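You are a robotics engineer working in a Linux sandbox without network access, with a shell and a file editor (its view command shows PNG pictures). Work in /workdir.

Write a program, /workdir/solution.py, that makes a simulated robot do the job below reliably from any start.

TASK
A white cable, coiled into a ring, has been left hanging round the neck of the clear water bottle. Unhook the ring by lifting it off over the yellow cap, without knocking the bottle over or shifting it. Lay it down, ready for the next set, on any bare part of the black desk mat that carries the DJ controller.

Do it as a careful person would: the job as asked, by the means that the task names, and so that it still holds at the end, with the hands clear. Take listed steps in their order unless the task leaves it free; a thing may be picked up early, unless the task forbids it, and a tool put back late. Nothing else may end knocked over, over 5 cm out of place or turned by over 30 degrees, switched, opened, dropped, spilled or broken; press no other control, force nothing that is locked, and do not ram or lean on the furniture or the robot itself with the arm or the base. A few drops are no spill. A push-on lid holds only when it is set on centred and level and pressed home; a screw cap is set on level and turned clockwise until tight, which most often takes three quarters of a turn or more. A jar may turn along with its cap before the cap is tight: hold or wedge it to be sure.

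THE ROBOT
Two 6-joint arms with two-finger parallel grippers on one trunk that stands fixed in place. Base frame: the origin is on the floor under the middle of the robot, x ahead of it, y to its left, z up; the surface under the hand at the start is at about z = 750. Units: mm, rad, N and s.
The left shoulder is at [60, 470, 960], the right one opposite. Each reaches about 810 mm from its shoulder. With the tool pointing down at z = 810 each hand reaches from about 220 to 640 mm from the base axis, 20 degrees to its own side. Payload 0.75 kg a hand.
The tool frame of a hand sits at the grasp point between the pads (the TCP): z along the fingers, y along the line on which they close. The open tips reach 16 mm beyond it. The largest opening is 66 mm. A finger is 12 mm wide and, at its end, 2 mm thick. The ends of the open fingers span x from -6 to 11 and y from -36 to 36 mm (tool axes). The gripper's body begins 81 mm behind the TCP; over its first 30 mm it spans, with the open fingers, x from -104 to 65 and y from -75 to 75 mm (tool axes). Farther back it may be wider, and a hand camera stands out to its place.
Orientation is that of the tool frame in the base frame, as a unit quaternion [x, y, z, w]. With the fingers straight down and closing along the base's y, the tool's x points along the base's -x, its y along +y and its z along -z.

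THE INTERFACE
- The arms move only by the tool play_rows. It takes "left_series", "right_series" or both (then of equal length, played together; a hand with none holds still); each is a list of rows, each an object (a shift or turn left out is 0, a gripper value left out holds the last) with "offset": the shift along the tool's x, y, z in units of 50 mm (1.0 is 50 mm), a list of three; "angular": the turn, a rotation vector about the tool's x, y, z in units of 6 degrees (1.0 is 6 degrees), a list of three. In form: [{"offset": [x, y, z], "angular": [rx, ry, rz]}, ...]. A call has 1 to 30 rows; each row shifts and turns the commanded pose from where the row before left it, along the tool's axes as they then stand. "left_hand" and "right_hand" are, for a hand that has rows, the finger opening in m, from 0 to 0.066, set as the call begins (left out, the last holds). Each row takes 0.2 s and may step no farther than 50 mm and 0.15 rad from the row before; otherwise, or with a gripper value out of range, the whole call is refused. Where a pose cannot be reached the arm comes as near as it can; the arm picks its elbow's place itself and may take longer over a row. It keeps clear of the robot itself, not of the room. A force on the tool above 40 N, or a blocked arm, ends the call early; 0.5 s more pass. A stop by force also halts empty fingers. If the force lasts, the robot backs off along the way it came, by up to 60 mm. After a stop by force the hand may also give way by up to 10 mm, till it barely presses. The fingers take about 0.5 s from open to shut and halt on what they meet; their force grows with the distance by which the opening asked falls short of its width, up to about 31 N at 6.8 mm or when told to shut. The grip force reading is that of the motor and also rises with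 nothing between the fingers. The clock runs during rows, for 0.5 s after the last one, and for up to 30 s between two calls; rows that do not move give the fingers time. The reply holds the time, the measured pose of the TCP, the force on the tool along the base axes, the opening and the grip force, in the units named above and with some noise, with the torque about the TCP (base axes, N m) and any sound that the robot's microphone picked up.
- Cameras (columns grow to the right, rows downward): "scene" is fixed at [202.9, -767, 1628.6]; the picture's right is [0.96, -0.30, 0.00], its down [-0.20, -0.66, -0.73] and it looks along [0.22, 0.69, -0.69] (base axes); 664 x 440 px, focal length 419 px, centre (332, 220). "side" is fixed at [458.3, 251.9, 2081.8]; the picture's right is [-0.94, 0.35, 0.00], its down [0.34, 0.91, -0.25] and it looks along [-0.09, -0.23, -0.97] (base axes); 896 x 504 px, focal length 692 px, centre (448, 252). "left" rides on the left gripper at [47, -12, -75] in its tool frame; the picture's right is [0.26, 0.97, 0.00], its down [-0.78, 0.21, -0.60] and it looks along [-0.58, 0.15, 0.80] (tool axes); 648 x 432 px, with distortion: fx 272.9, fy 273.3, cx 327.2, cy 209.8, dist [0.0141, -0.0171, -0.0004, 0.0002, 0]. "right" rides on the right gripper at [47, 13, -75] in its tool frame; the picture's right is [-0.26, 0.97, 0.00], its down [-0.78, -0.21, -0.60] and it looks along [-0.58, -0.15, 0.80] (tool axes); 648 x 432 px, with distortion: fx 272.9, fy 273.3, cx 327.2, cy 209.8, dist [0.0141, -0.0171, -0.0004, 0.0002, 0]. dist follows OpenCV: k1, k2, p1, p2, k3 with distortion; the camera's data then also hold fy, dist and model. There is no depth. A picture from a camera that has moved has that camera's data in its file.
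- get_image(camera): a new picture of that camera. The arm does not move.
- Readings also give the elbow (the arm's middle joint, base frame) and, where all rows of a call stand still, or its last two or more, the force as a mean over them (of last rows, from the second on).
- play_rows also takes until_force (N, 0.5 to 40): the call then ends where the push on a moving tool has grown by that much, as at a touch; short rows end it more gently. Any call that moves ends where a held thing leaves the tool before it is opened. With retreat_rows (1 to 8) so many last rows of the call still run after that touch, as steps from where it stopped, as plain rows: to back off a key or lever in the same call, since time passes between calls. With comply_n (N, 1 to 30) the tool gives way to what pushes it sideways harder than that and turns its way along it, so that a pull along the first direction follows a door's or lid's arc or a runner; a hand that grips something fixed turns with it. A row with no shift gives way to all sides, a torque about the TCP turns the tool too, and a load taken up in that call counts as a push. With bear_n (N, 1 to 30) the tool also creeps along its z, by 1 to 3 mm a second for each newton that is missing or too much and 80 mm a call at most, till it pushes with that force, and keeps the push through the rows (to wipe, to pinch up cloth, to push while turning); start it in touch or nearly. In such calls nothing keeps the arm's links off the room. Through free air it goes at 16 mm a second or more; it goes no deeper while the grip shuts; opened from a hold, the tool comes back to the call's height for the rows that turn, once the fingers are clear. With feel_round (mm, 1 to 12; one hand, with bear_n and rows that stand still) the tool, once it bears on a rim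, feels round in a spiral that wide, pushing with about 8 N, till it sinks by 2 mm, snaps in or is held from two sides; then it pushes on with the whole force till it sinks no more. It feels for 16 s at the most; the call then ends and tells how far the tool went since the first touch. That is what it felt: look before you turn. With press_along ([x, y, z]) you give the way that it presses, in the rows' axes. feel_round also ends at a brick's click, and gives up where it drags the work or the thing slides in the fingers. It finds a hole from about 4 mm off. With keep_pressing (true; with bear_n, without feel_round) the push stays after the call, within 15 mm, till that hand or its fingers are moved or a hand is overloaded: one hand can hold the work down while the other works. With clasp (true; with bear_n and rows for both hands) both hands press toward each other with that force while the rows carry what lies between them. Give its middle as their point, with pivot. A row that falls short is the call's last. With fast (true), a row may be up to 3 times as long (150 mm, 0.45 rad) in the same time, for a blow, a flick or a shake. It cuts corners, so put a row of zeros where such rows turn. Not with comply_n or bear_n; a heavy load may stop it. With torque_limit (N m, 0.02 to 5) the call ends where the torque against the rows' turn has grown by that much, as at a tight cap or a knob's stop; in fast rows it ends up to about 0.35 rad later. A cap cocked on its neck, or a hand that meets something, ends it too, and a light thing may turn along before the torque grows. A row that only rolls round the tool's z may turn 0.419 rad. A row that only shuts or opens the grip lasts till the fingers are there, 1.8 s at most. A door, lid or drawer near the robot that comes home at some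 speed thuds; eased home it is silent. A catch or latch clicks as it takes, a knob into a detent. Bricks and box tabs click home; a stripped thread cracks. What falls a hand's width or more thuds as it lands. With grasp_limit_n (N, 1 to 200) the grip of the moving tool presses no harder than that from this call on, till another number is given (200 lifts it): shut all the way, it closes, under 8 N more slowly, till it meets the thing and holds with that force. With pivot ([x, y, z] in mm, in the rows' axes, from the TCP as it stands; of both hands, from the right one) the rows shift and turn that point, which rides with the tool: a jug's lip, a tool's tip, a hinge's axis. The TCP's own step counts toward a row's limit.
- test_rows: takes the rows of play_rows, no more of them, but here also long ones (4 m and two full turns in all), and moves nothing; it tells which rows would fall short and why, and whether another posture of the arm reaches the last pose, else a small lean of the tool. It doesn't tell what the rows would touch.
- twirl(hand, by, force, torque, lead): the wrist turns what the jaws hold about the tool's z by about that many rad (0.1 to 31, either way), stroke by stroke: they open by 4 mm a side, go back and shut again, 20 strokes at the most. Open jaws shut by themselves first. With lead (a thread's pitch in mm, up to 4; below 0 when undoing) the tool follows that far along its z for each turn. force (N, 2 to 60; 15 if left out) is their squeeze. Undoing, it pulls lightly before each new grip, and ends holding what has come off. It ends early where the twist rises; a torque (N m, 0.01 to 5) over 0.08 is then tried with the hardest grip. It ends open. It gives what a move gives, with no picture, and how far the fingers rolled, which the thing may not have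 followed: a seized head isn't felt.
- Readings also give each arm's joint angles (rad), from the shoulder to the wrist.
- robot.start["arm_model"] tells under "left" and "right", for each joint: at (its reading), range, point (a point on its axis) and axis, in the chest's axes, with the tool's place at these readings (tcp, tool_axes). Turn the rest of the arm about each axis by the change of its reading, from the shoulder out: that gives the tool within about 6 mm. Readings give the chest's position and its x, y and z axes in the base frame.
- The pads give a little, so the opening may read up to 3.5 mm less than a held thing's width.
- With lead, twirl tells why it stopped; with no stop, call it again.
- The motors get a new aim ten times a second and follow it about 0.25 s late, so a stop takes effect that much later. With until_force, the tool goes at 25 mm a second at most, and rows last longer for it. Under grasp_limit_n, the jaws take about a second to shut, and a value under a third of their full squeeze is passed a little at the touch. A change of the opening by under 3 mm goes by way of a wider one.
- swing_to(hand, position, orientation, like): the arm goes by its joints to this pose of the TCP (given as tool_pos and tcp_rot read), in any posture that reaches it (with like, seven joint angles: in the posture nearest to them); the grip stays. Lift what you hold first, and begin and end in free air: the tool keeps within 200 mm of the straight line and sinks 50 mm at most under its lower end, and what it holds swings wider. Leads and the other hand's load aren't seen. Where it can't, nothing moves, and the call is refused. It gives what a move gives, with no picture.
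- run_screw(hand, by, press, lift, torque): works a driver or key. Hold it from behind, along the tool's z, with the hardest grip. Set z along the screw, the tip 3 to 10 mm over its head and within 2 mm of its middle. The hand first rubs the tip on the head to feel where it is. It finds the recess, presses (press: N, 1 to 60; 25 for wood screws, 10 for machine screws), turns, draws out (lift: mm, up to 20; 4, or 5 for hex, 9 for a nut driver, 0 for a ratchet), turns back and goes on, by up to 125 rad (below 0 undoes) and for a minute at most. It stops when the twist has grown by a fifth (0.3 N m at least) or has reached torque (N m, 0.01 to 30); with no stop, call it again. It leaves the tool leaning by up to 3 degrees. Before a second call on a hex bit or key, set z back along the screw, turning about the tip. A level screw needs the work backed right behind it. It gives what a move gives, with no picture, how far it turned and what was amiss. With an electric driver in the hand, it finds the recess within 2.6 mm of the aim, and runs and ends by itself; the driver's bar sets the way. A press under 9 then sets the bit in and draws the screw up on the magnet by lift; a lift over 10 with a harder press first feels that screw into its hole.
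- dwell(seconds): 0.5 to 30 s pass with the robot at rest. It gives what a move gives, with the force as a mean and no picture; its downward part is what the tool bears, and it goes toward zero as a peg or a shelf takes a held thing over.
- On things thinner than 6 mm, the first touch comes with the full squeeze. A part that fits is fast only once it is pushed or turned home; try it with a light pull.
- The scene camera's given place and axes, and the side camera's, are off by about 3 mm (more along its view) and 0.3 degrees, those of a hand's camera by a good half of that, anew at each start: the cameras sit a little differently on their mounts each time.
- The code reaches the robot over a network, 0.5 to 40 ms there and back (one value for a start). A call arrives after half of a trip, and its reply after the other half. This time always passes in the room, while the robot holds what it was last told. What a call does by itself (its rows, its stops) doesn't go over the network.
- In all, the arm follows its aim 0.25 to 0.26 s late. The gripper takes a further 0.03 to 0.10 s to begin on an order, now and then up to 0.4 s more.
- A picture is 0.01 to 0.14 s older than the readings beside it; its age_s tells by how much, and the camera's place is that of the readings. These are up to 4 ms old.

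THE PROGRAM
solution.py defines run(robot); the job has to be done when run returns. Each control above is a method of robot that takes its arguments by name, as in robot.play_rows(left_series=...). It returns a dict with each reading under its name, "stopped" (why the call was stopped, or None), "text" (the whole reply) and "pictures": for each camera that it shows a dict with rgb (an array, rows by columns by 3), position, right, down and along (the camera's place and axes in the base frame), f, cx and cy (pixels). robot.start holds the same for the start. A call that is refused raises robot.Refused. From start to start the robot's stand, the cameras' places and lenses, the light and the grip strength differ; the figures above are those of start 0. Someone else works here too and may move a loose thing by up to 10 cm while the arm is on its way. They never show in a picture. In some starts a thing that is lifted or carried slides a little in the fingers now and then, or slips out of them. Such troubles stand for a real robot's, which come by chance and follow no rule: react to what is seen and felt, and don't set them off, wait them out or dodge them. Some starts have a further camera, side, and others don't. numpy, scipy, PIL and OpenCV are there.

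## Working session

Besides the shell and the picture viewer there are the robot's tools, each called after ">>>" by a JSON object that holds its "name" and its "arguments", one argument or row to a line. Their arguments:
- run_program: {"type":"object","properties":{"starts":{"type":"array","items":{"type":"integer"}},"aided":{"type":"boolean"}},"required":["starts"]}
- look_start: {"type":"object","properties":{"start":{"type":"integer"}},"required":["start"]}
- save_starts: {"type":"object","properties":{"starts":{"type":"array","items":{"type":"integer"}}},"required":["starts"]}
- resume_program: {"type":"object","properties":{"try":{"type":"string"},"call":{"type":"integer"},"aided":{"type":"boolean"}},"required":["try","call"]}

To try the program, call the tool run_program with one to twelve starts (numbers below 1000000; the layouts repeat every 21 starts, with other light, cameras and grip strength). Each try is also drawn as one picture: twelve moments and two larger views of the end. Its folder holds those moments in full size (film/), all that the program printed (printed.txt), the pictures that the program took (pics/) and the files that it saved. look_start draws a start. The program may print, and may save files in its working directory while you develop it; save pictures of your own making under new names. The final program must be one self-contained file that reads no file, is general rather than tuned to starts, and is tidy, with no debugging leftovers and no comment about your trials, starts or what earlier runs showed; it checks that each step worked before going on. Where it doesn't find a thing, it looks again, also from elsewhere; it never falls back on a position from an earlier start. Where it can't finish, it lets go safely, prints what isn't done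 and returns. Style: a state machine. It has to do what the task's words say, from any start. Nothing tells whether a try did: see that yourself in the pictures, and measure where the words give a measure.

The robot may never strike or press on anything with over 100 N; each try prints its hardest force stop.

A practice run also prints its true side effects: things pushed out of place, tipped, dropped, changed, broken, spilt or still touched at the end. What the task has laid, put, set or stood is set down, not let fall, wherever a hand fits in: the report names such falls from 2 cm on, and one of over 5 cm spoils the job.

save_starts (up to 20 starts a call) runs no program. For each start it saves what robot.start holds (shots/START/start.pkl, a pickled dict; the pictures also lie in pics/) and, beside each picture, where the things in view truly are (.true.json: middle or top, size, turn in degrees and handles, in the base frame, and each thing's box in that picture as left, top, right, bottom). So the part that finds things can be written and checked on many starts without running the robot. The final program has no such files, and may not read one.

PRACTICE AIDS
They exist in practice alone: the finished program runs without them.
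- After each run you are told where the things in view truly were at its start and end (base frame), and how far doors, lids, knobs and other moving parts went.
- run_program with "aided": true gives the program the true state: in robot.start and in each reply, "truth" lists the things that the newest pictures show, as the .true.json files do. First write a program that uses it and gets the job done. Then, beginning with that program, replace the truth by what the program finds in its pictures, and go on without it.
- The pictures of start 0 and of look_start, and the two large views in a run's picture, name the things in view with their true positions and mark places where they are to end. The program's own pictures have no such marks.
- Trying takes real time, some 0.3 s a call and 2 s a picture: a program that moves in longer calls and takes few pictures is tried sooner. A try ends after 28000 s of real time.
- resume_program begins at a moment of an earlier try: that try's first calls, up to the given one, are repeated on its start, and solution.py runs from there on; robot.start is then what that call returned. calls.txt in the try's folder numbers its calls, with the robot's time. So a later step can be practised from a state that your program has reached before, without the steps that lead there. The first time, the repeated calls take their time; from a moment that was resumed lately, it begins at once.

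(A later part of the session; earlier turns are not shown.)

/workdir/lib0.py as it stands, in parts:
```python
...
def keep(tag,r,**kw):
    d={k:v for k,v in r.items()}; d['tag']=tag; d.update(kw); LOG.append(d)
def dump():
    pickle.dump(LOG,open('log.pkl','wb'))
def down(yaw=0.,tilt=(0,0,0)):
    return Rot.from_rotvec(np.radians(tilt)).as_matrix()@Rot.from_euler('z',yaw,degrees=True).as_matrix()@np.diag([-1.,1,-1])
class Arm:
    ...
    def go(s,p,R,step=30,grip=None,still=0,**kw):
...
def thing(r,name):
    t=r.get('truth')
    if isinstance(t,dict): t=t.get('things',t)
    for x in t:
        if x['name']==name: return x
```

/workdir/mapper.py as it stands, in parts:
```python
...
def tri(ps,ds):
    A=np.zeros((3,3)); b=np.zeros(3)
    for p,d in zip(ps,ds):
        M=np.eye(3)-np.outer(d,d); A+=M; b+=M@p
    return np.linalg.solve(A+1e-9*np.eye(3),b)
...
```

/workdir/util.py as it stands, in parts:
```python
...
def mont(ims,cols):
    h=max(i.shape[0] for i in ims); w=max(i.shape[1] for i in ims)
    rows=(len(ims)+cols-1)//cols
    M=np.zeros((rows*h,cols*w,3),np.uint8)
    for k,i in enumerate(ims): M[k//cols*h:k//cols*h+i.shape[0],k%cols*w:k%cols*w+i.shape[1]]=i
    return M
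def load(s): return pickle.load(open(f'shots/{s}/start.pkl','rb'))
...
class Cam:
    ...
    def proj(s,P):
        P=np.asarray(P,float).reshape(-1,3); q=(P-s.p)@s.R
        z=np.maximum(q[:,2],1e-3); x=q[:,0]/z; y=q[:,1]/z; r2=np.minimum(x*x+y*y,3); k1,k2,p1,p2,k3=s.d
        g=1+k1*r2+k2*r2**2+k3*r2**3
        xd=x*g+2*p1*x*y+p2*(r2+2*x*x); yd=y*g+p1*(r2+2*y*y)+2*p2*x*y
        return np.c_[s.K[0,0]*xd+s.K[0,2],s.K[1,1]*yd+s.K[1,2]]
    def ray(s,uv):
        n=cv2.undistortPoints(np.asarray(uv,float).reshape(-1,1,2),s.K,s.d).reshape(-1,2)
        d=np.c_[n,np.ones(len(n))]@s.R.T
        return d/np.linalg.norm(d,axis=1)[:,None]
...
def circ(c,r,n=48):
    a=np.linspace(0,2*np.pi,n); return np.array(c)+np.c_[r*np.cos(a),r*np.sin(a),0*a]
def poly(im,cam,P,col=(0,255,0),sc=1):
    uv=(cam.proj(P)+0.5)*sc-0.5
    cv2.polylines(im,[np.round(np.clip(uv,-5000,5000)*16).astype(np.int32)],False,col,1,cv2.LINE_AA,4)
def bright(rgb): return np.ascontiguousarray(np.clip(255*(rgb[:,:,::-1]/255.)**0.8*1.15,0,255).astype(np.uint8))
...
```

```bash
cd /workdir; cat > geo.py <<'E'
from mapper import *
np.set_printoptions(suppress=True,precision=1)
L={d['tag']:d for d in pickle.load(open('runs/003_start2/log.pkl','rb'))}; P=pickle.load(open('runs/003_start2/poses.pkl','rb'))
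C={}
for k in P:
    c=Cam(L[k]['pictures']['left']); c.p,c.R=P[k][:2]; C[k]=c
off={'v2':(224,4,0,0),'v3':(246,0,630,0),'v4':(178,18,1260,0),'v6':(167,125,0,630),'v11':(179,0,1260,630)}
A={'v2':[(340,452),(387,461),(322,525),(364,535),(312,555),(349,564),(255,428),(287,436),(243,503),(272,510),(240,532),(264,537)],
'v3':[(960,306),(1014,316),(937,397),(984,408),(925,440),(965,450),(872,282),(905,288),(849,372),(882,378),(845,412),(872,418)],
'v4':[(1728,365),(1770,343),(1772,438),(1812,418),(1795,470),(1830,453),(1648,410),(1672,394),(1700,472),(1725,457),(1722,496),(1743,485)],
'v6':[(464,858),(468,815),(560,868),(568,825),(608,866),(620,830),(438,922),(440,895),(525,932),(530,905),(572,924),(581,903)],
'v11':[(1750,850),(1763,795),(1853,872),(1868,818),None,None,(1724,945),(1730,918),(1822,965),(1828,937),(1868,970),(1874,945)]}
Rr=Rot.from_euler('ZY',[1,15],degrees=True).as_matrix(); c0=np.array([23,0,906.])
if __name__=='__main__':
  for i in range(12):
    ps=[];ds=[]
    for k in A:
        if A[k][i] is None: continue
        o=off[k]; uv=((A[k][i][0]-o[2]+.5)/3-.5+o[0],(A[k][i][1]-o[3]+.5)/3-.5+o[1])
        ps.append(C[k].p); ds.append(C[k].ray([uv])[0])
    x=tri(ps,ds); print(i,x,(x-c0)@Rr,[round(float(np.linalg.norm(np.cross(x-p,d))),1) for p,d in zip(ps,ds)])
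  ims=[]
  for k in ['v0','v1','v2','v3','v4','v5','v6','v7','v8','v9','v11','v13']:
    c=C[k]; im=cv2.resize(bright(c.rgb),None,fx=3,fy=3,interpolation=cv2.INTER_CUBIC)
    poly(im,c,circ((0,0,966),15.5),sc=3); poly(im,c,circ((0,0,948),15.5),sc=3)
    for r,z in((33,0),(24,3)):
        poly(im,c,circ((-23,1,z),r)@Rr.T+c0,(0,0,255),3)
    uv=c.proj([20,0,915])[0]; x,y=int(uv[0]),int(uv[1]); y=max(y,80)
    ims.append(im[3*y-240:3*y+240,3*x-240:3*x+240])
  cv2.imwrite('m.png',mont(ims,4))
E
python3 geo.py
```

```text
0 [ 51.9   4.6 894.3] [31.   4.1 -3.8] [0.3, 0.7, 1.9, 2.4, 0.6]
1 [ 50.5  16.4 895.2] [29.6 15.9 -3.2] [0.7, 0.6, 1.1, 1.1, 1.1]
2 [ 74.5   5.9 891. ] [53.7  5.  -1.2] [0.6, 0.6, 1.7, 1.9, 0.5]
3 [ 73.2  17.5 891.4] [52.5 16.6 -1. ] [0.9, 0.2, 1.3, 0.5, 0.6]
4 [ 86.9   6.3 886.4] [66.9  5.1 -2.4] [0.5, 0.1, 1.3, 1.1]
5 [ 85.8  17.  886.9] [65.9 15.9 -2.1] [0.7, 0.3, 1.4, 0.6]
6 [ 52.3 -17.1 894.7] [ 30.9 -17.6  -3.4] [0.5, 0.2, 1.3, 1.6, 1.7]
7 [ 51.4  -9.5 894.6] [ 30.3 -10.   -3.7] [0.5, 0.3, 1.4, 0.6, 0.4]
8 [ 74.8 -16.1 890.8] [ 53.7 -17.   -1.4] [0.4, 1.0, 1.2, 1.2, 1.6]
9 [ 73.8  -8.3 890.6] [52.9 -9.2 -1.8] [1.0, 0.6, 1.2, 0.2, 0.5]
10 [ 86.5 -15.4 885.1] [ 66.5 -16.5  -3.8] [0.6, 0.4, 1.6, 1.0, 0.9]
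11 [ 85.9  -8.6 884.9] [66.1 -9.7 -4.1] [0.8, 0.2, 1.6, 1.1, 0.1]
```

View /workdir/m.png

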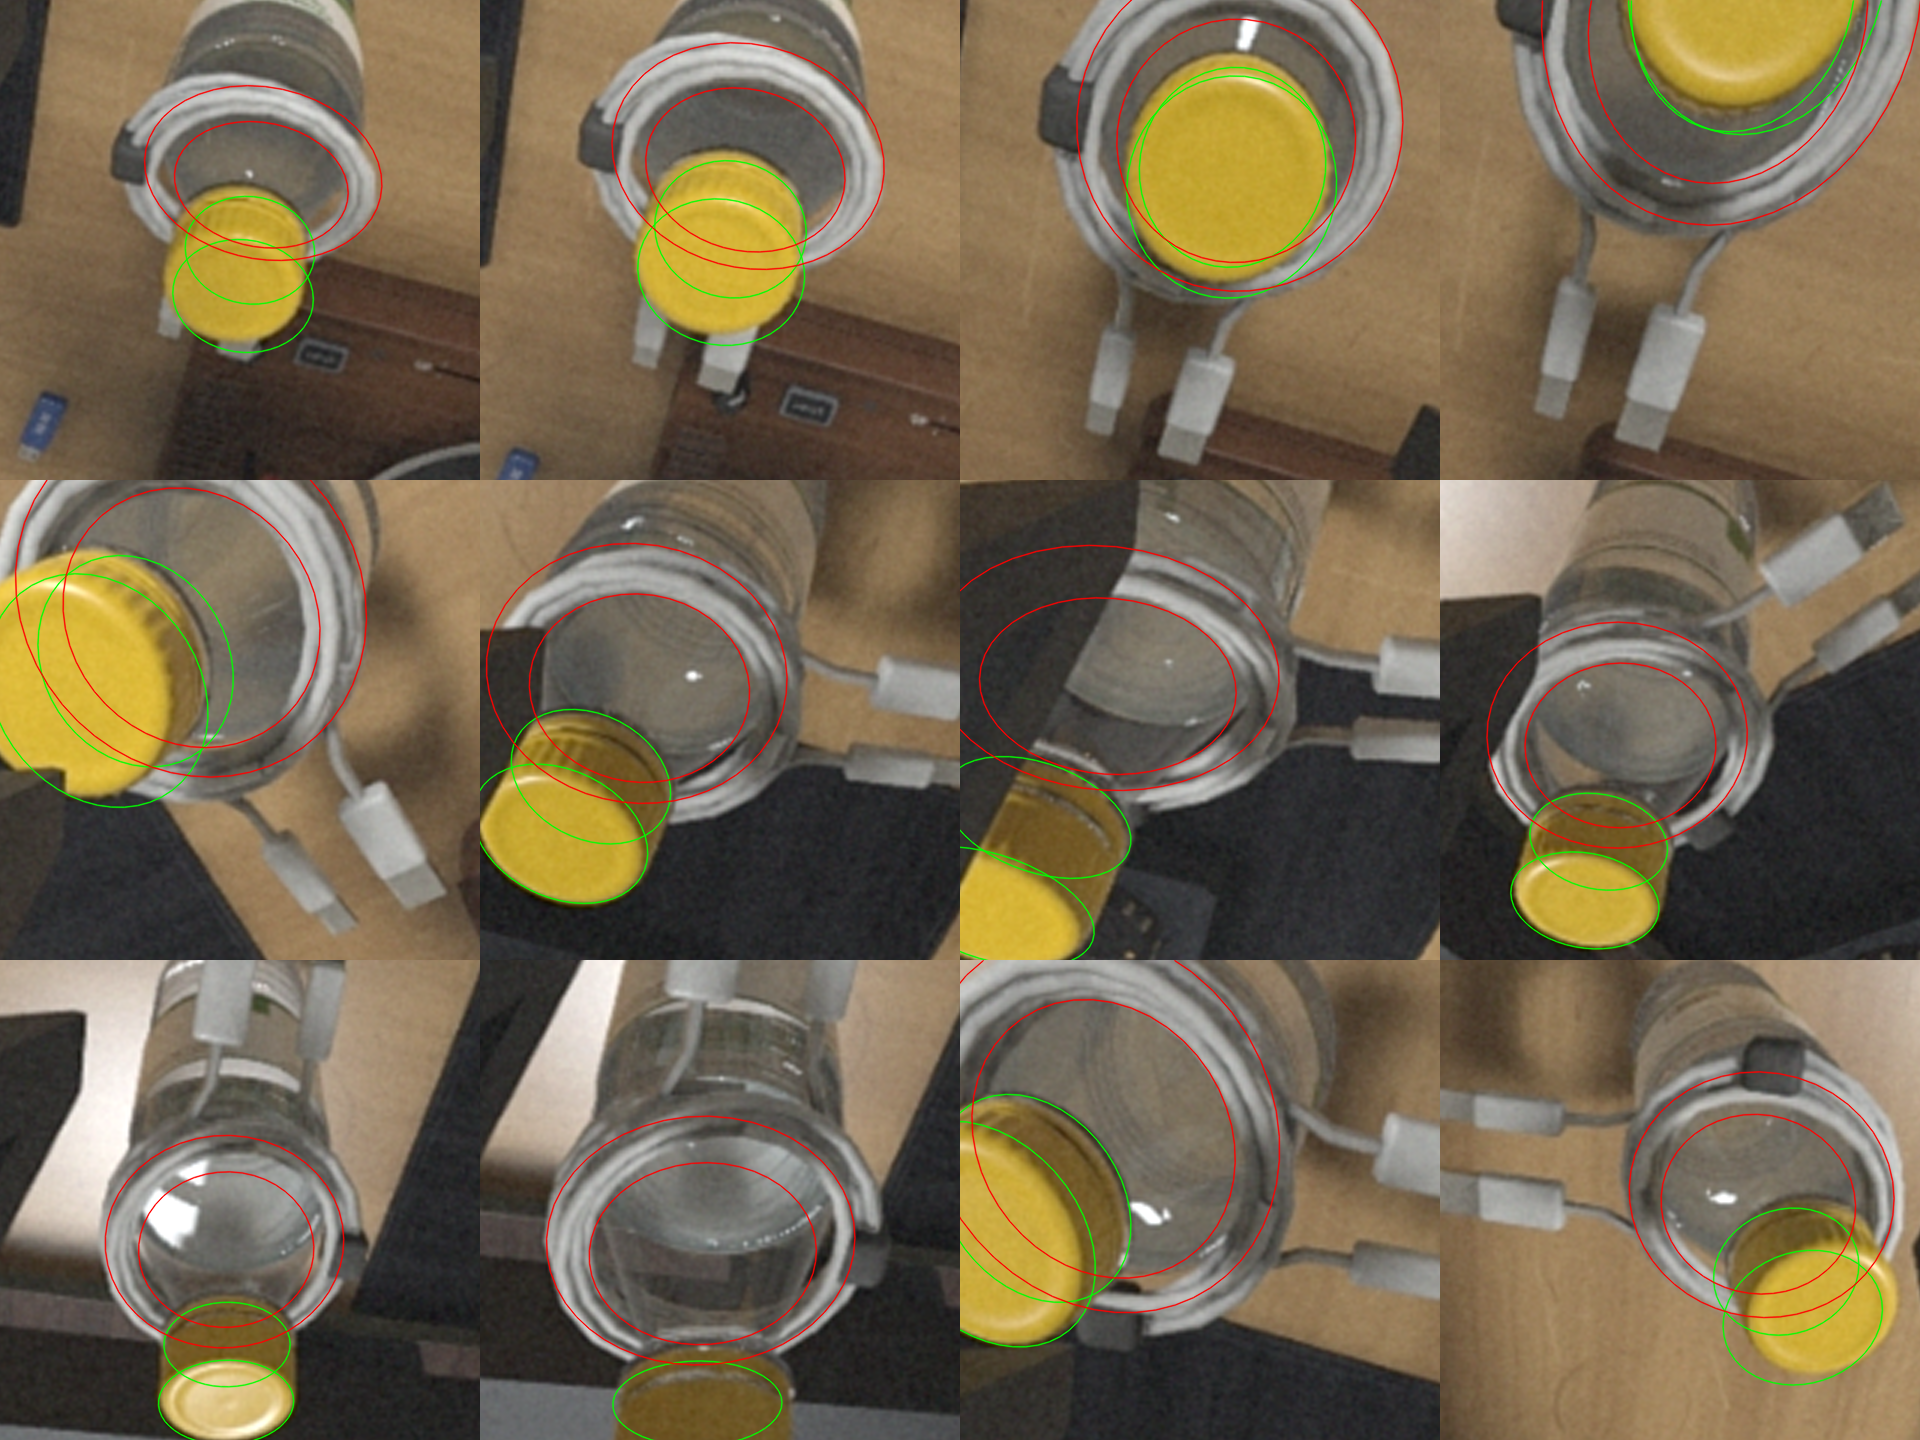

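```bash
cd /workdir; cat > exp.py <<'E'
def settle(L,p,R,n=4,tol=1.0,tag='',**kw):
    p=np.array(p,float)
    for i in range(n):
        e=p-L.p; E=R@L.R.T
        if i and np.linalg.norm(e)<tol: break
        r=L.go(L.cp+e,E@L.cR,step=15,**kw); keep(tag,r,cp=L.cp,cR=L.cR)
    return r
def run(robot):
    lid=np.array(thing(robot.start,'lid')['centre'])
    L=Arm(robot,'left'); keep('start',robot.start); Rr=Arm(robot,'right')
    def pic(tag,cams=('left',)):
        for c in cams:
            r=robot.get_image(camera=c); keep(tag+'_'+c,r,read=L.last)
        t=thing(r,'coiled cable'); b=thing(r,'lid')
        print(tag,t and (t['centre'],t['yaw'],t['tilt']),b and b['centre'],'grip',L.w,L.last['left_grasp_force'])
    Rr.go([250,-330,1100],down())
    b=np.array([lid[0],lid[1],0])-np.array([-3,0,4])
    E=Rot.from_rotvec(np.radians([-6,3,.5])).as_matrix()
    L.go(b+[60,0,1050],down(-90))
    R=E.T@down(-179,(0,15,0))
    L.go(b+[85,0,980],R); pic('a')
    settle(L,b+[75,0,945],R); pic('b')
    settle(L,b+[66,0,915],R); pic('c')
    settle(L,b+[62,0,898],R); pic('d',('left','side'))
    r=L.go(L.cp,L.cR,grip=40,still=2); pic('e')
    r=L.go(L.cp,L.cR,grip=0,still=5); pic('f')
    if L.w>20:
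        p0=L.p.copy()
        for k in range(1,10):
            settle(L,p0+[0,0,10*k],R,n=1); pic('l%d'%k)
        pic('z',('scene','side'))
    dump()
E
cat lib0.py exp.py > solution.py
```

```text
(no output)
```

>>> {"name": "run_program", "arguments": {
  "starts": [2],
  "aided": true
}}

```text
start 2: the program ran to its end; ended at 30 s after 44 calls; force stops 0; side effects: usb cable is still touched; picture: runs/004_start2/film.png
truly, at the start (base frame, mm): coiled cable middle [393.0, 150.0, 906.0], turned 1.0 degrees; desk mat middle [364.0, -237.0, 751.0], turned -90.0 degrees; lid middle [370.0, 150.0, 960.0], turned -90.0 degrees; water bottle middle [370.0, 150.0, 856.0], turned -90.0 degrees; left jog wheel middle [329.0, -152.0, 793.0], turned to -0.0 degrees (shut 0.0, open 360.0); left filter knob middle [305.0, -216.0, 794.0], turned to -0.0 degrees (shut -140.0, open 140.0); left bass knob middle [328.0, -216.0, 794.0], turned to -0.0 degrees (shut -140.0, open 140.0); left treble knob middle [350.0, -217.0, 794.0], turned to -0.0 degrees (shut -140.0, open 140.0); left deck second pad middle [268.0, -149.0, 787.0], slid to -0.0 (shut 0.0, open 2.0); left deck third pad middle [268.0, -169.0, 787.0], slid to -0.0 (shut 0.0, open 2.0); left channel fader middle [285.0, -217.0, 792.0], slid to 36.0 (shut 0.0, open 36.0); left deck first pad middle [269.0, -130.0, 787.0], slid to -0.0 (shut 0.0, open 2.0); left deck fourth pad middle [268.0, -188.0, 787.0], slid to -0.0 (shut 0.0, open 2.0); left gain knob middle [373.0, -217.0, 794.0], turned to 40.0 degrees (shut -140.0, open 140.0); left tempo fader middle [252.0, -108.0, 791.0], slid to 18.0 (shut 0.0, open 36.0); left pad mode key middle [253.0, -130.0, 787.0], slid to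 -0.0 (shut 0.0, open 2.0)
truly, at the end (base frame, mm): coiled cable middle [392.0, 150.0, 996.0], turned 0.0 degrees; desk mat middle [364.0, -237.0, 751.0], turned -90.0 degrees; lid middle [370.0, 150.0, 960.0], turned -90.0 degrees; water bottle middle [370.0, 150.0, 856.0], turned -90.0 degrees; record player volume knob middle [520.0, 178.0, 808.0], turned to -140.0 degrees (shut -140.0, open 140.0); record player start key middle [520.0, 215.0, 802.0], slid to -0.0 (shut 0.0, open 2.0); tonearm middle [650.0, 200.0, 848.0], turned to 13.9 degrees (shut 14.0, open -2.0); right cue key middle [232.0, -323.0, 787.0], slid to -0.0 (shut 0.0, open 2.0); right deck third pad middle [265.0, -334.0, 787.0], slid to -0.0 (shut 0.0, open 2.0); right tempo fader middle [248.0, -374.0, 791.0], slid to 18.0 (shut 0.0, open 36.0); right deck second pad middle [266.0, -314.0, 787.0], slid to -0.0 (shut 0.0, open 2.0); right beat key middle [231.0, -349.0, 787.0], slid to -0.0 (shut 0.0, open 2.0); right pad mode key middle [251.0, -295.0, 787.0], slid to -0.0 (shut 0.0, open 2.0); right play key middle [232.0, -297.0, 787.0], slid to -0.0 (shut 0.0, open 2.0); right deck fourth pad middle [265.0, -353.0, 787.0], slid to -0.0 (shut 0.0, open 2.0); right deck first pad middle [266.0, -295.0, 787.0], slid to -0.0 (shut 0.0, open 2.0)
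truly, parts that move: left jog wheel turns from 0 (shut) to 360 (open) degrees: -0 at the start, -0 to -0 on the way, -0 at the end; left filter knob turns from -140 (shut) to 140 (open) degrees: -0 at the start, -0 to -0 on the way, -0 at the end; left bass knob turns from -140 (shut) to 140 (open) degrees: -0 at the start, -0 to -0 on the way, -0 at the end; left treble knob turns from -140 (shut) to 140 (open) degrees: -0 at the start, -0 to -0 on the way, -0 at the end; left deck second pad slides from 0 (shut) to 2 (open) mm: -0 at the start, -0 to -0 on the way, -0 at the end; left deck third pad slides from 0 (shut) to 2 (open) mm: -0 at the start, -0 to -0 on the way, -0 at the end; left channel fader slides from 0 (shut) to 36 (open) mm: 36 at the start, 36 to 36 on the way, 36 at the end; left deck first pad slides from 0 (shut) to 2 (open) mm: -0 at the start, -0 to -0 on the way, -0 at the end
1.1] err [ 2.  -1.1  7.2] rot [-0.82 -0.48  0.54] f [ 5.1 -4.4  6.6] w 65.9 t 16.7 []
go [433.  151.1 886.8] err [ 2.8 -2.3  6.8] rot [-0.75 -0.58  0.51] f [ 4.3 -3.3  5.9] w 65.9 t 17.4 []
go [432.2 152.3 887.2] err [ 0.4 -1.3  2.6] rot [-0.1   0.02  0.46] f [ 9.5 -7.4  4.2] w 65.9 t 18.2 []
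go [434.6 151.3 891.4] err [-1.3 -1.  -3. ] rot [0.28 0.39 0.18] f [ 8.6 -7.3  2.2] w 65.9 t 18.9 []
d ([393.0, 150.0, 906.0], 1.0, 15) [370.0, 150.0, 960.0] grip 65.9 0.1
go [434.6 151.3 891.4] err [-1.2 -0.9 -3. ] rot [0.16 0.39 0.2 ] f [ 0.3 -0.5 -1.2] w 40.0 t 20.3 []
e ([393.0, 150.0, 906.0], 1.0, 15) [370.0, 150.0, 960.0] grip 40.0 0.1
go [434.6 151.3 891.4] err [-0.9 -0.6 -3. ] rot [0.15 0.4  0.08] f [ 0.7  0.3 -0.2] w 31.7 t 22.3 []
f ([392.0, 148.0, 907.0], 0.0, 15) [369.0, 148.0, 960.0] grip 31.7 33.0
go [434.6 151.3 901.4] err [ -1.2   0.9 -12.6] rot [ 0.66  1.12 -0.07] f [-1.   0.7 -4.8] w 31.7 t 23.1 []
l1 ([392.0, 149.0, 908.0], 1.0, 15) [369.0, 150.0, 960.0] grip 31.7 32.8
go [434.9 149.8 921. ] err [ -2.1   2.  -19.6] rot [ 1.19  1.83 -0.1 ] f [ -3.1   2.2 -10.1] w 31.7 t 24.0 []
l2 ([391.0, 149.0, 921.0], 1.0, 15) [370.0, 150.0, 960.0] grip 31.7 32.8
go [435.8 148.7 938. ] err [ -1.6   1.5 -20.1] rot [ 1.27  1.84 -0.02] f [-2.9  1.4 -9. ] w 31.7 t 25.0 []
l3 ([392.0, 148.0, 937.0], 1.0, 14) [370.0, 150.0, 960.0] grip 31.7 33.1
go [435.3 149.2 948.5] err [ -0.5   0.4 -21. ] rot [1.25 1.85 0.19] f [-3.2  1.8 -9.6] w 31.7 t 25.8 []
l4 ([393.0, 147.0, 946.0], 1.0, 14) [370.0, 150.0, 960.0] grip 31.7 33.3
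go [434.2 150.3 959.4] err [ -0.3   0.4 -20. ] rot [1.21 1.74 0.17] f [-2.9  2.5 -9.5] w 31.7 t 26.6 []
l5 ([392.0, 149.0, 958.0], 0.0, 14) [370.0, 150.0, 960.0] grip 31.7 32.7
go [434.  150.3 968.4] err [ -0.9   0.6 -20.7] rot [1.27 1.99 0.04] f [ -2.7   2.7 -10. ] w 31.7 t 27.3 []
l6 ([391.0, 149.0, 967.0], 0.0, 14) [370.0, 150.0, 960.0] grip 31.7 33.4
go [434.6 150.1 979.1] err [ -0.3   0.2 -20.6] rot [ 1.09  2.01 -0.19] f [-3.1  2.  -9.8] w 31.5 t 28.1 []
l7 ([392.0, 149.0, 977.0], 0.0, 14) [370.0, 150.0, 960.0] grip 31.5 33.4
go [434.  150.5 989. ] err [  0.3   0.  -20. ] rot [ 1.17  2.03 -0.09] f [-4.4  3.  -9.4] w 31.5 t 28.9 []
l8 ([392.0, 149.0, 988.0], 0.0, 14) [370.0, 150.0, 960.0] grip 31.5 33.2
go [433.4 150.7 998.4] err [  0.9  -0.2 -20.6] rot [1.03 1.91 0.12] f [ -1.8   2.3 -10.2] w 31.5 t 29.7 []
l9 ([392.0, 150.0, 996.0], 0.0, 14) [370.0, 150.0, 960.0] grip 31.5 32.8
z ([392.0, 150.0, 996.0], 0.0, 14) [370.0, 150.0, 960.0] grip 31.5 32.8
```

```bash
cd /workdir; head -32 runs/004_start2/printed.txt; cat > show.py <<'E'
import sys
from util import *
L=pickle.load(open(sys.argv[1]+'/log.pkl','rb'))
ims=[]
sel=sys.argv[2].split(',') if len(sys.argv)>2 else None
for d in L[1:]:
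    for n,p in d.get('pictures',{}).items():
        if sel and d['tag'] not in sel: continue
        im=bright(p['rgb'])
        if im.shape[1]>700: im=cv2.resize(im,(648,365),interpolation=cv2.INTER_AREA)
        cv2.putText(im,d['tag'],(5,25),0,0.9,(0,255,255),2)
        ims.append(im)
cv2.imwrite('m.png',mont(ims[:12],3))
E
python3 show.py runs/004_start2 a_left,b_left,c_left,d_left,e_left,f_left,l3_left,l5_left,l7_left,l9_left,z_scene,z_side
```

```text
go [ 250. -330. 1100.] err [ 3.1  3.4 -0.9] rot [ 0.11  0.   -0.11] f [9.6 7.6 5.9] w 65.9 t 2.0 []
go [ 433.  150. 1046.] err [-2.5  1.7  1.5] rot [-0.    0.16  0.16] f [-19.   15.7 -10.2] w 65.9 t 5.3 []
go [458. 150. 976.] err [-0.6  0.4  2.2] rot [-0.55  0.2   0.63] f [-27.3  21.   -9.8] w 65.9 t 8.7 []
a ([393.0, 150.0, 906.0], 1.0, 15) [370.0, 150.0, 960.0] grip 65.9 0.0
go [448.6 149.6 938.8] err [ -0.8   1.2 -15. ] rot [0.65 1.85 0.46] f [ 27.8 -22.6   2.9] w 65.9 t 9.8 []
go [448.8 148.8 956. ] err [ -0.3   0.6 -18.4] rot [1.02 1.77 0.16] f [11.8 -9.9 -2.8] w 65.9 t 10.8 []
go [448.3 149.4 959.4] err [ -0.1   0.2 -19.9] rot [ 1.41  1.69 -0.15] f [ 3.6 -1.6 -7.4] w 65.9 t 11.5 []
go [448.1 149.8 960.9] err [ -0.7  -1.6 -17. ] rot [ 1.13  1.6  -0.16] f [ 16.4 -14.   -0.5] w 65.9 t 12.2 []
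b ([393.0, 150.0, 906.0], 1.0, 15) [370.0, 150.0, 960.0] grip 65.9 0.0
go [439.7 151.6 928. ] err [  1.1   1.7 -14.4] rot [0.78 1.36 0.19] f [ 24.8 -18.2   1.2] w 65.9 t 13.4 []
go [437.9 148.3 925.4] err [ -0.5   2.  -10.9] rot [0.41 1.14 0.2 ] f [-8.5  8.  -7. ] w 65.9 t 14.2 []
go [439.5 148.  921.9] err [-1.8  1.3 -5.2] rot [0.02 0.8  0.21] f [-12.8  10.7  -5.2] w 65.9 t 15.0 []
go [440.8 148.7 916.2] err [-0.9 -0.1  2.9] rot [-0.35 -0.01  0.3 ] f [-21.7  18.2  -4.4] w 65.9 t 15.7 []
c ([393.0, 150.0, 906.0], 1.0, 15) [370.0, 150.0, 960.0] grip 65.9 0.0
go [435.9 150.1 891.1] err [ 2.  -1.1  7.2] rot [-0.82 -0.48  0.54] f [ 5.1 -4.4  6.6] w 65.9 t 16.7 []
go [433.  151.1 886.8] err [ 2.8 -2.3  6.8] rot [-0.75 -0.58  0.51] f [ 4.3 -3.3  5.9] w 65.9 t 17.4 []
go [432.2 152.3 887.2] err [ 0.4 -1.3  2.6] rot [-0.1   0.02  0.46] f [ 9.5 -7.4  4.2] w 65.9 t 18.2 []
go [434.6 151.3 891.4] err [-1.3 -1.  -3. ] rot [0.28 0.39 0.18] f [ 8.6 -7.3  2.2] w 65.9 t 18.9 []
d ([393.0, 150.0, 906.0], 1.0, 15) [370.0, 150.0, 960.0] grip 65.9 0.1
go [434.6 151.3 891.4] err [-1.2 -0.9 -3. ] rot [0.16 0.39 0.2 ] f [ 0.3 -0.5 -1.2] w 40.0 t 20.3 []
e ([393.0, 150.0, 906.0], 1.0, 15) [370.0, 150.0, 960.0] grip 40.0 0.1
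go [434.6 151.3 891.4] err [-0.9 -0.6 -3. ] rot [0.15 0.4  0.08] f [ 0.7  0.3 -0.2] w 31.7 t 22.3 []
f ([392.0, 148.0, 907.0], 0.0, 15) [369.0, 148.0, 960.0] grip 31.7 33.0
go [434.6 151.3 901.4] err [ -1.2   0.9 -12.6] rot [ 0.66  1.12 -0.07] f [-1.   0.7 -4.8] w 31.7 t 23.1 []
l1 ([392.0, 149.0, 908.0], 1.0, 15) [369.0, 150.0, 960.0] grip 31.7 32.8
go [434.9 149.8 921. ] err [ -2.1   2.  -19.6] rot [ 1.19  1.83 -0.1 ] f [ -3.1   2.2 -10.1] w 31.7 t 24.0 []
l2 ([391.0, 149.0, 921.0], 1.0, 15) [370.0, 150.0, 960.0] grip 31.7 32.8
go [435.8 148.7 938. ] err [ -1.6   1.5 -20.1] rot [ 1.27  1.84 -0.02] f [-2.9  1.4 -9. ] w 31.7 t 25.0 []
l3 ([392.0, 148.0, 937.0], 1.0, 14) [370.0, 150.0, 960.0] grip 31.7 33.1
go [435.3 149.2 948.5] err [ -0.5   0.4 -21. ] rot [1.25 1.85 0.19] f [-3.2  1.8 -9.6] w 31.7 t 25.8 []
l4 ([393.0, 147.0, 946.0], 1.0, 14) [370.0, 150.0, 960.0] grip 31.7 33.3
go [434.2 150.3 959.4] err [ -0.3   0.4 -20. ] rot [1.21 1.74 0.17] f [-2.9  2.5 -9.5] w 31.7 t 26.6 []
```

View /workdir/m.png

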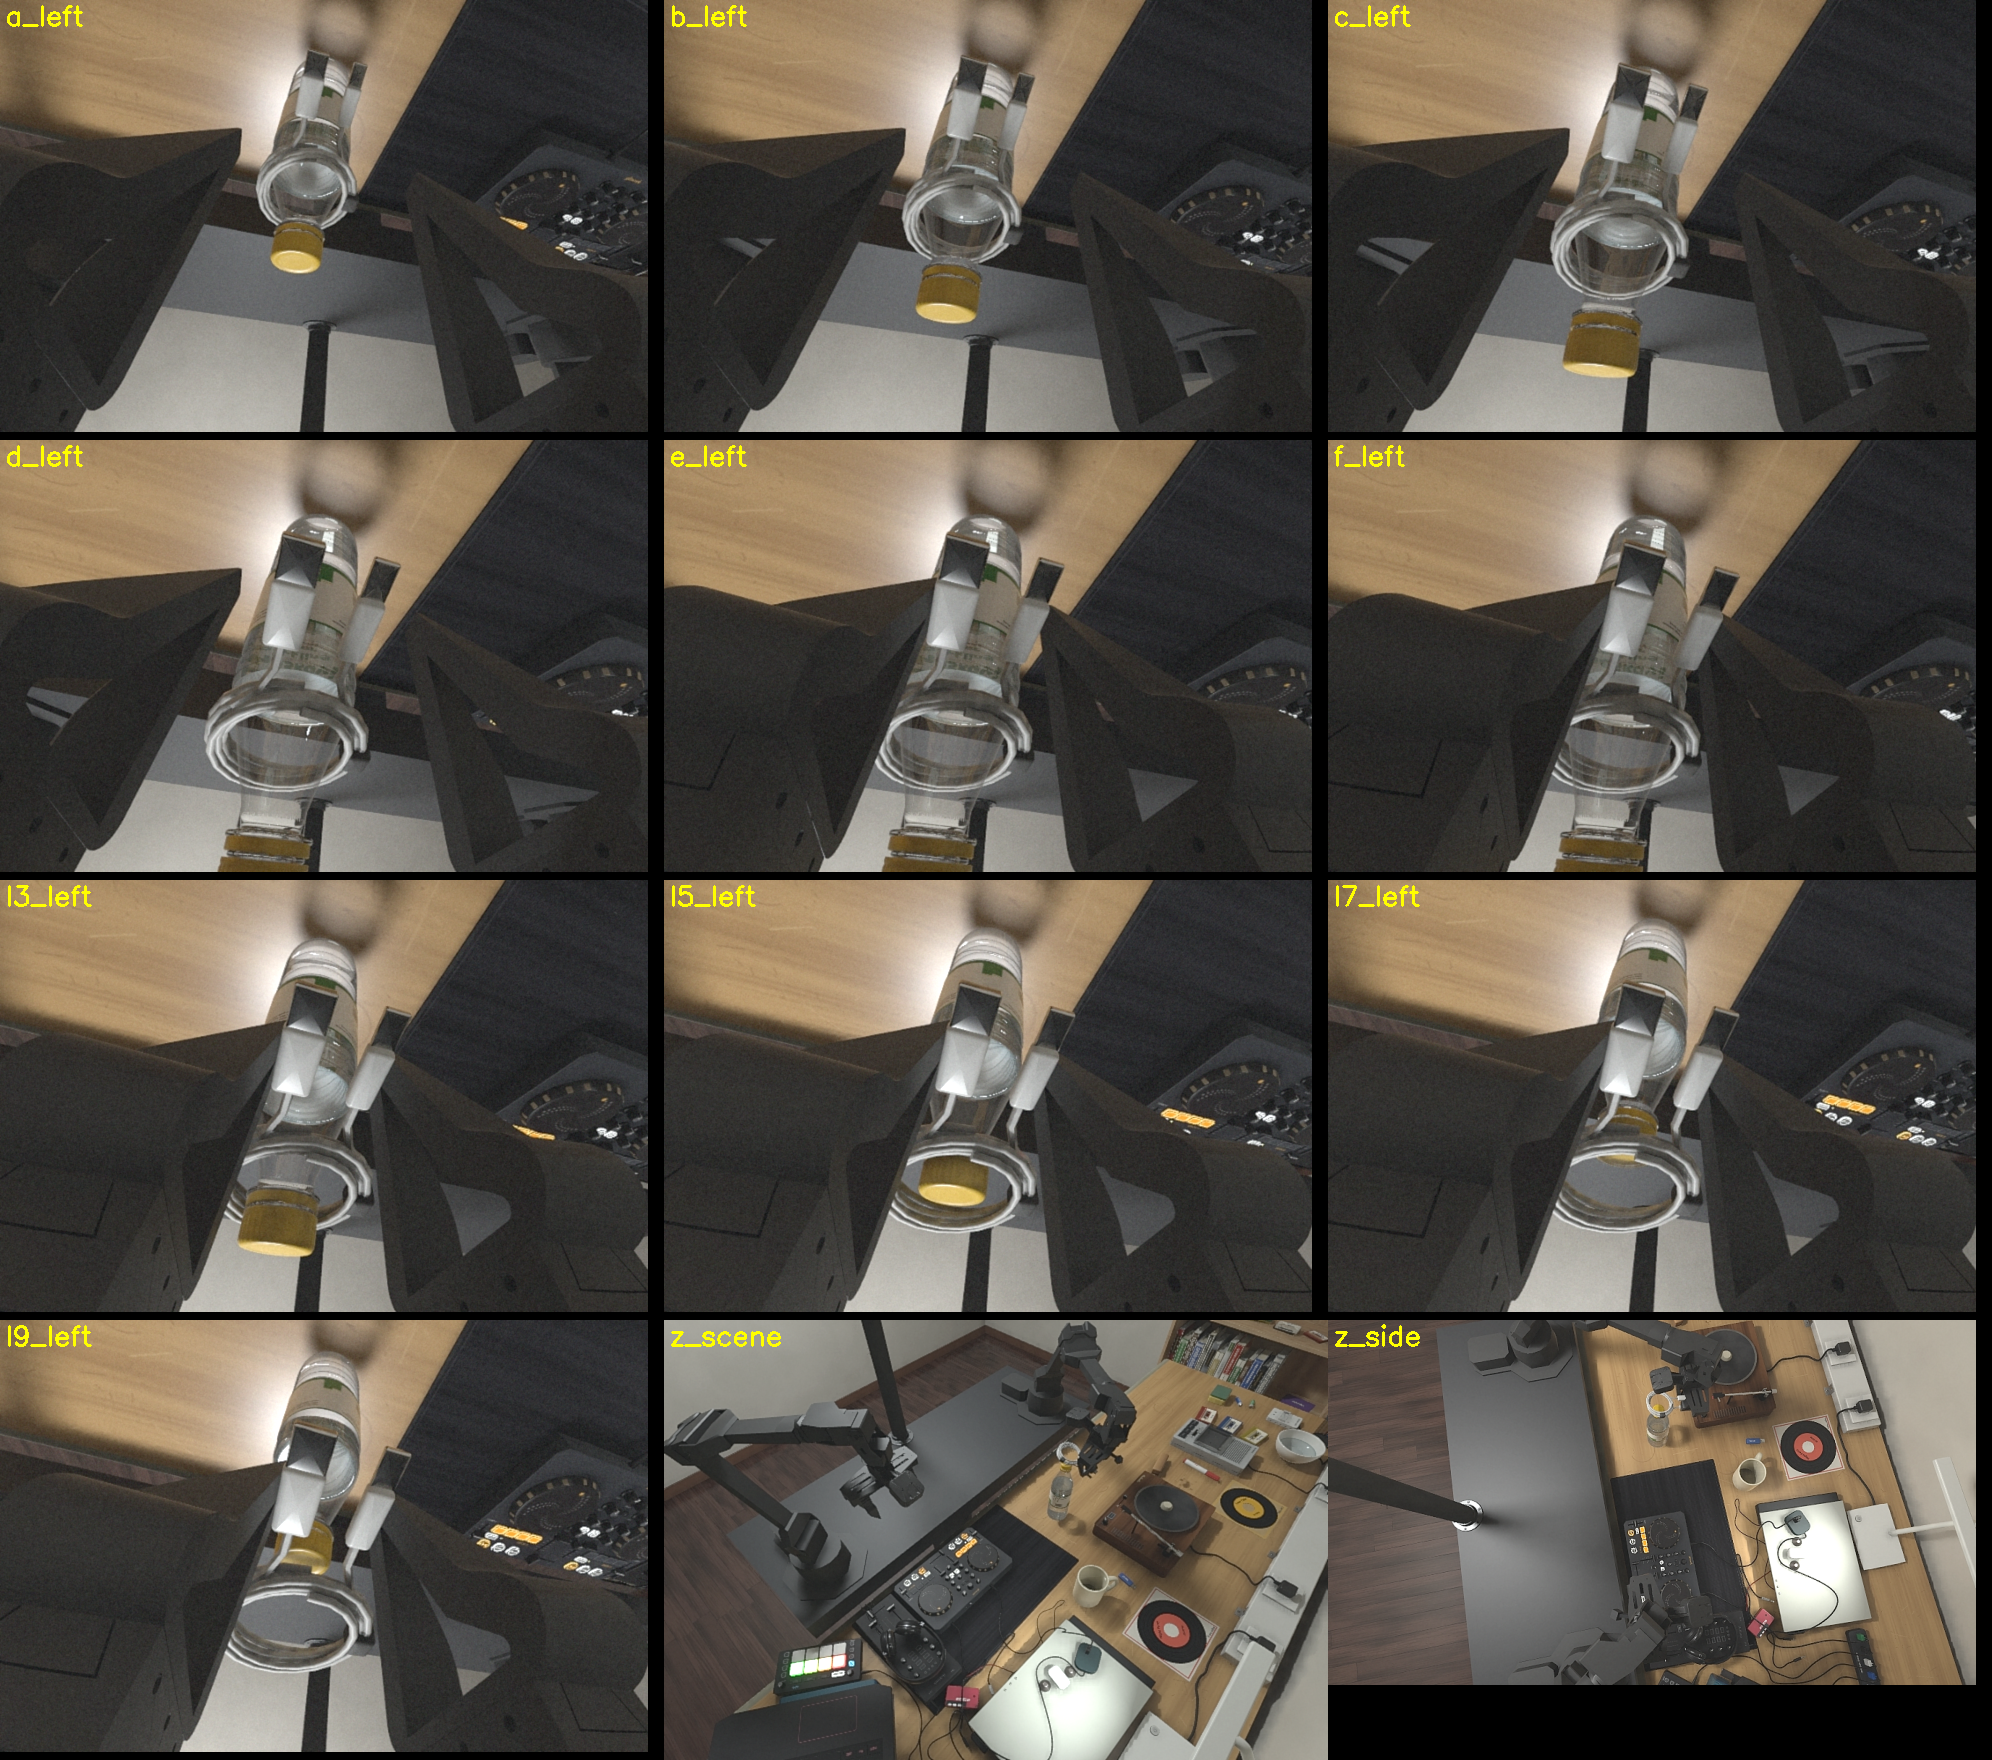

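```bash
cd /workdir; cat > kin.py <<'E'
import numpy as np
from scipy.spatial.transform import Rotation as Rot
class Kin:
    def __init__(s,start,side):
        m=start['arm_model'][side]; k=[i for i,a in enumerate(m['axis']) if np.linalg.norm(a)>.5]; s.k=k
        C=np.array(start['chest axes']).T; o=np.array(start['chest position'])
        s.at=np.array(m['at'])[k]; s.range=np.array(m['range'])[k]
        s.pt=np.array(m['point'])[k]@C.T+o; s.ax=np.array(m['axis'])[k]@C.T; s.ax/=np.linalg.norm(s.ax,axis=1)[:,None]
        s.p=C@np.array(m['tcp'])+o; s.R=Rot.from_matrix(C@np.array(m['tool_axes']).T).as_matrix()
    def fk(s,q):
        R=np.eye(3); t=np.zeros(3); P=[];A=[]
        for pt,ax,d in zip(s.pt,s.ax,q-s.at):
            P.append(R@pt+t); A.append(R@ax)
            Q=Rot.from_rotvec(ax*d).as_matrix(); t=t+R@(pt-Q@pt); R=R@Q
        p=R@s.p+t; A=np.array(A)
        return p,R@s.R,np.r_[np.cross(A,p-np.array(P)).T,A.T]
    def ik(s,p,R,q):
        for _ in range(50):
            p1,R1,J=s.fk(q); e=np.r_[p-p1,Rot.from_matrix(R@R1.T).as_rotvec()]
            d=np.linalg.solve(J,e); q=q+d/max(1,np.abs(d).max()/.3)
            if np.abs(d).max()<1e-6: break
        return q
E
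python3 - <<'E'
from kin import *
import pickle
np.set_printoptions(suppress=True,precision=1,linewidth=200)
L=pickle.load(open('runs/004_start2/log.pkl','rb'))
K=Kin(L[0],'left'); qp=None; cp=None
for d in L[1:]:
    if 'cp' not in d: continue
    q=np.array(d['left_joint angles'])[K.k]
    p,R,J=K.fk(q); qc=K.ik(d['cp'],d['cR'],q)
    qr=K.ik(np.array(d['left_tool_pos']),Rot.from_quat(d['left_tcp_rot']).as_matrix(),q)
    tau=J.T@np.r_[d['left_force'],np.array(d['left_moment'])*1000]/1000
    if qp is not None: print('fkerr',p-d['left_tool_pos'],'dqc',(qc-cp)*1000,'dq',(q-qp)*1000,'e',(q-qc)*1000,'tau',tau)
    qp=q; cp=qc
print(q)
E
```

```text
fkerr [-0.2 -0.9 -0.5] dqc [  1.3 -34.5   0.3  -0.9  -1.5   4.3] dq [  4. -28.   2.  -3.  -5.   0.] e [-1.9 37.5 -0.   7.8 -1.3 -0.2] tau [ 0.   1.1 -2.4 -0.1 -3.1  0. ]
fkerr [-0.5 -0.6 -0.2] dqc [-2.9 -7.4  1.8  6.7  2.4  2.6] dq [ 0. -4.  0.  0.  4.  0.] e [ 1.  40.9 -1.8  1.1  0.4 -2.8] tau [-0.5  3.2  0.7 -0.3 -1.5 -0. ]
fkerr [-0.5 -0.3  0.2] dqc [-3.  -5.6  4.9  6.7 -2.5  2.3] dq [  0. -10.   1.   7.   0.   5.] e [ 3.9 36.5 -5.7  1.4  2.9 -0.1] tau [ 0.2 -0.  -4.   0.  -4.1  0. ]
fkerr [-0.3 -0.6  0.2] dqc [   8.1  -27.7  160.    -1.9 -128.2    1.9] dq [   0.  -33.  161.    0. -131.    0.] e [-4.1 31.2 -4.7  3.4  0.1 -2. ] tau [-0.9 -1.6 -7.1 -0.3 -5.5  0. ]
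fkerr [ 0.1  0.1 -0.1] dqc [  8.1  11.  -10.2  -1.6   6.1   2.5] dq [ 7. -2.  2.  1.  2.  2.] e [-5.3 18.1  7.5  6.  -4.  -2.5] tau [-0.3  3.6  4.1 -0.2  1.6 -0. ]
fkerr [-0.1 -0.6  0.2] dqc [ -0.4  14.9 -14.3  -2.8   6.5  -0. ] dq [ 3.  0. -9. -1.  5.  4.] e [-1.8  3.2 12.8  7.8 -5.5  1.5] tau [ 0.1  3.3  5.2 -0.   3.  -0. ]
fkerr [-0.5 -0.3 -0.4] dqc [-2.  13.9 -4.8 -1.8 -0.1 -1.9] dq [  0.   4. -14.  -4.   7.   0.] e [ 0.2 -6.7  3.6  5.6  1.6  3.4] tau [ 0.   2.9  7.2 -0.2  4.9  0. ]
fkerr [ 0.1 -0.7  0.7] dqc [  2.5  10.2  68.5   3.8 -63.7  -2.5] dq [  0.   8.  52.   4. -60.   0.] e [ -2.3  -8.9 -12.9   5.8   5.3   5.9] tau [ 0.  -3.3 -2.9 -0.  -0.6  0. ]
fkerr [-1.  -0.4 -0.4] dqc [ 2.8  1.7 13.3 -1.5 -3.4 -1.2] dq [ 4.  7.  9.  0. -1.  0.] e [ -1.   -3.6 -17.2   7.3   7.6   7.1] tau [-0.2 -3.2 -2.8  0.2 -0.7  0. ]
fkerr [ 0.1 -0.4  0.4] dqc [-1.6 -5.8  9.4  1.8 -3.  -1.6] dq [ 0. -1. 14. -2. -2.  0.] e [  0.6   1.1 -12.5   3.5   8.6   8.6] tau [-0.3 -2.5 -3.7  0.1 -1.7  0. ]
fkerr [ 0.2 -0.3  0.6] dqc [-2.2 -6.3 -5.1  1.6 -3.7 -1.8] dq [ 0.  0.  3.  0. -9. -7.] e [ 2.7  7.5 -4.5  1.9  3.3  3.4] tau [-0.  -1.5 -3.  -0.  -1.7  0. ]
fkerr [-0.  -0.1  0.1] dqc [ -0.3 -15.4  -7.2   0.8  14.3   6.9] dq [-4.  1.  0.  2.  7.  1.] e [-1.  23.9  2.7  3.1 -4.  -2.5] tau [ 0.1  2.   1.  -0.1 -0.5 -0. ]
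fkerr [-0.4 -0.2 -0.2] dqc [  2.  -21.7 -29.1   0.1  35.2   6.4] dq [  2. -12. -20.   0.  32.   4.] e [-0.9 33.6 11.8  3.  -7.2 -4.9] tau [ 0.2  4.7  3.   0.  -0.2 -0. ]
fkerr [ 0.1 -0.1  0.2] dqc [  0.8 -15.8 -30.9  -0.4  31.1   3. ] dq [  0. -14. -34.   0.  33.   7.] e [-1.7 35.4  8.8  3.4 -5.3 -0.9] tau [ 0.4  4.1  2.5 -0.  -0.2  0. ]
fkerr [0.  0.2 0.3] dqc [ -0.4  -7.4 -22.    0.8  28.5  -0.6] dq [  0.  -2. -29.   0.  31.   3.] e [-1.3 40.8  1.8  2.6 -2.7  2.7] tau [ 0.4  4.4  2.8 -0.  -0.2 -0. ]
fkerr [-0.  -0.1 -0.4] dqc [  0.1  -9.  -20.5  -0.7  29.8  -2.2] dq [  0. -12. -16.   0.  26.  -5.] e [-1.4 37.7  6.3  3.4 -6.5 -0.1] tau [-0.   4.3  2.8 -0.  -0.1 -0. ]
fkerr [ 0.2 -0.5 -0.1] dqc [  0.    0.7 -30.9   0.9  32.    1.9] dq [  0.   0. -28.   3.  32.   2.] e [-1.4 37.1  9.2  5.4 -6.6  0. ] tau [-0.2  4.5  2.9 -0.3 -0.2  0. ]
fkerr [-0.4 -0.3  0.3] dqc [  0.1   0.4 -37.   -1.2  32.4   4. ] dq [  0.   0. -38.   0.  35.  -2.] e [-1.6 36.7  8.2  6.6 -4.  -6. ] tau [ 0.2  4.4  2.7  0.1 -0.2 -0. ]
fkerr [-0.  -0.7  0.4] dqc [  0.9   1.  -34.7  -1.4  35.1   6.5] dq [  0.   2. -39.   0.  36.   9.] e [-2.4 37.7  3.8  8.  -3.1 -3.5] tau [ 0.3  4.1  2.9  0.   0.2 -0.1]
fkerr [-0.4 -0.3 -0.2] dqc [  0.2   0.6 -32.7   1.2  31.1   0.2] dq [  0.  -2. -24.   0.  25.   1.] e [-2.6 35.1 12.6  6.8 -9.2 -2.7] tau [-0.3  4.5  2.6 -0.2 -0.4 -0. ]
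[ 0.7  0.7  0.8  0.1  1.9 -2.4]
```

```bash
cd /workdir; python3 - <<'E'
from util import *
L={d['tag']:d for d in pickle.load(open('runs/003_start2/log.pkl','rb'))}
L.update({d['tag']:d for d in pickle.load(open('runs/004_start2/log.pkl','rb'))})
ims=[]
for k in ['v2','v5','b_left','d_left']:
    rgb=L[k]['pictures']['left']['rgb'][:,150:480]
    l=np.log(cv2.GaussianBlur(rgb.astype(np.float32),(0,0),0.8)+10)
    Y=l[...,1]-l[...,2]; C=l[...,0]-l[...,2]
    f=lambda a,lo,hi: cv2.cvtColor(np.clip((a-lo)/(hi-lo)*255,0,255).astype(np.uint8),cv2.COLOR_GRAY2BGR)
    ims+=[bright(rgb),f(Y,0,1.5),f(l[...,2],3.3,5.5),f(-C,-.7,.2),f(l[...,2]-1.5*np.maximum(C-0.05,0),2.5,5.5)]
cv2.imwrite('m.png',mont(ims,5))
E
```

```text
(no output)
```

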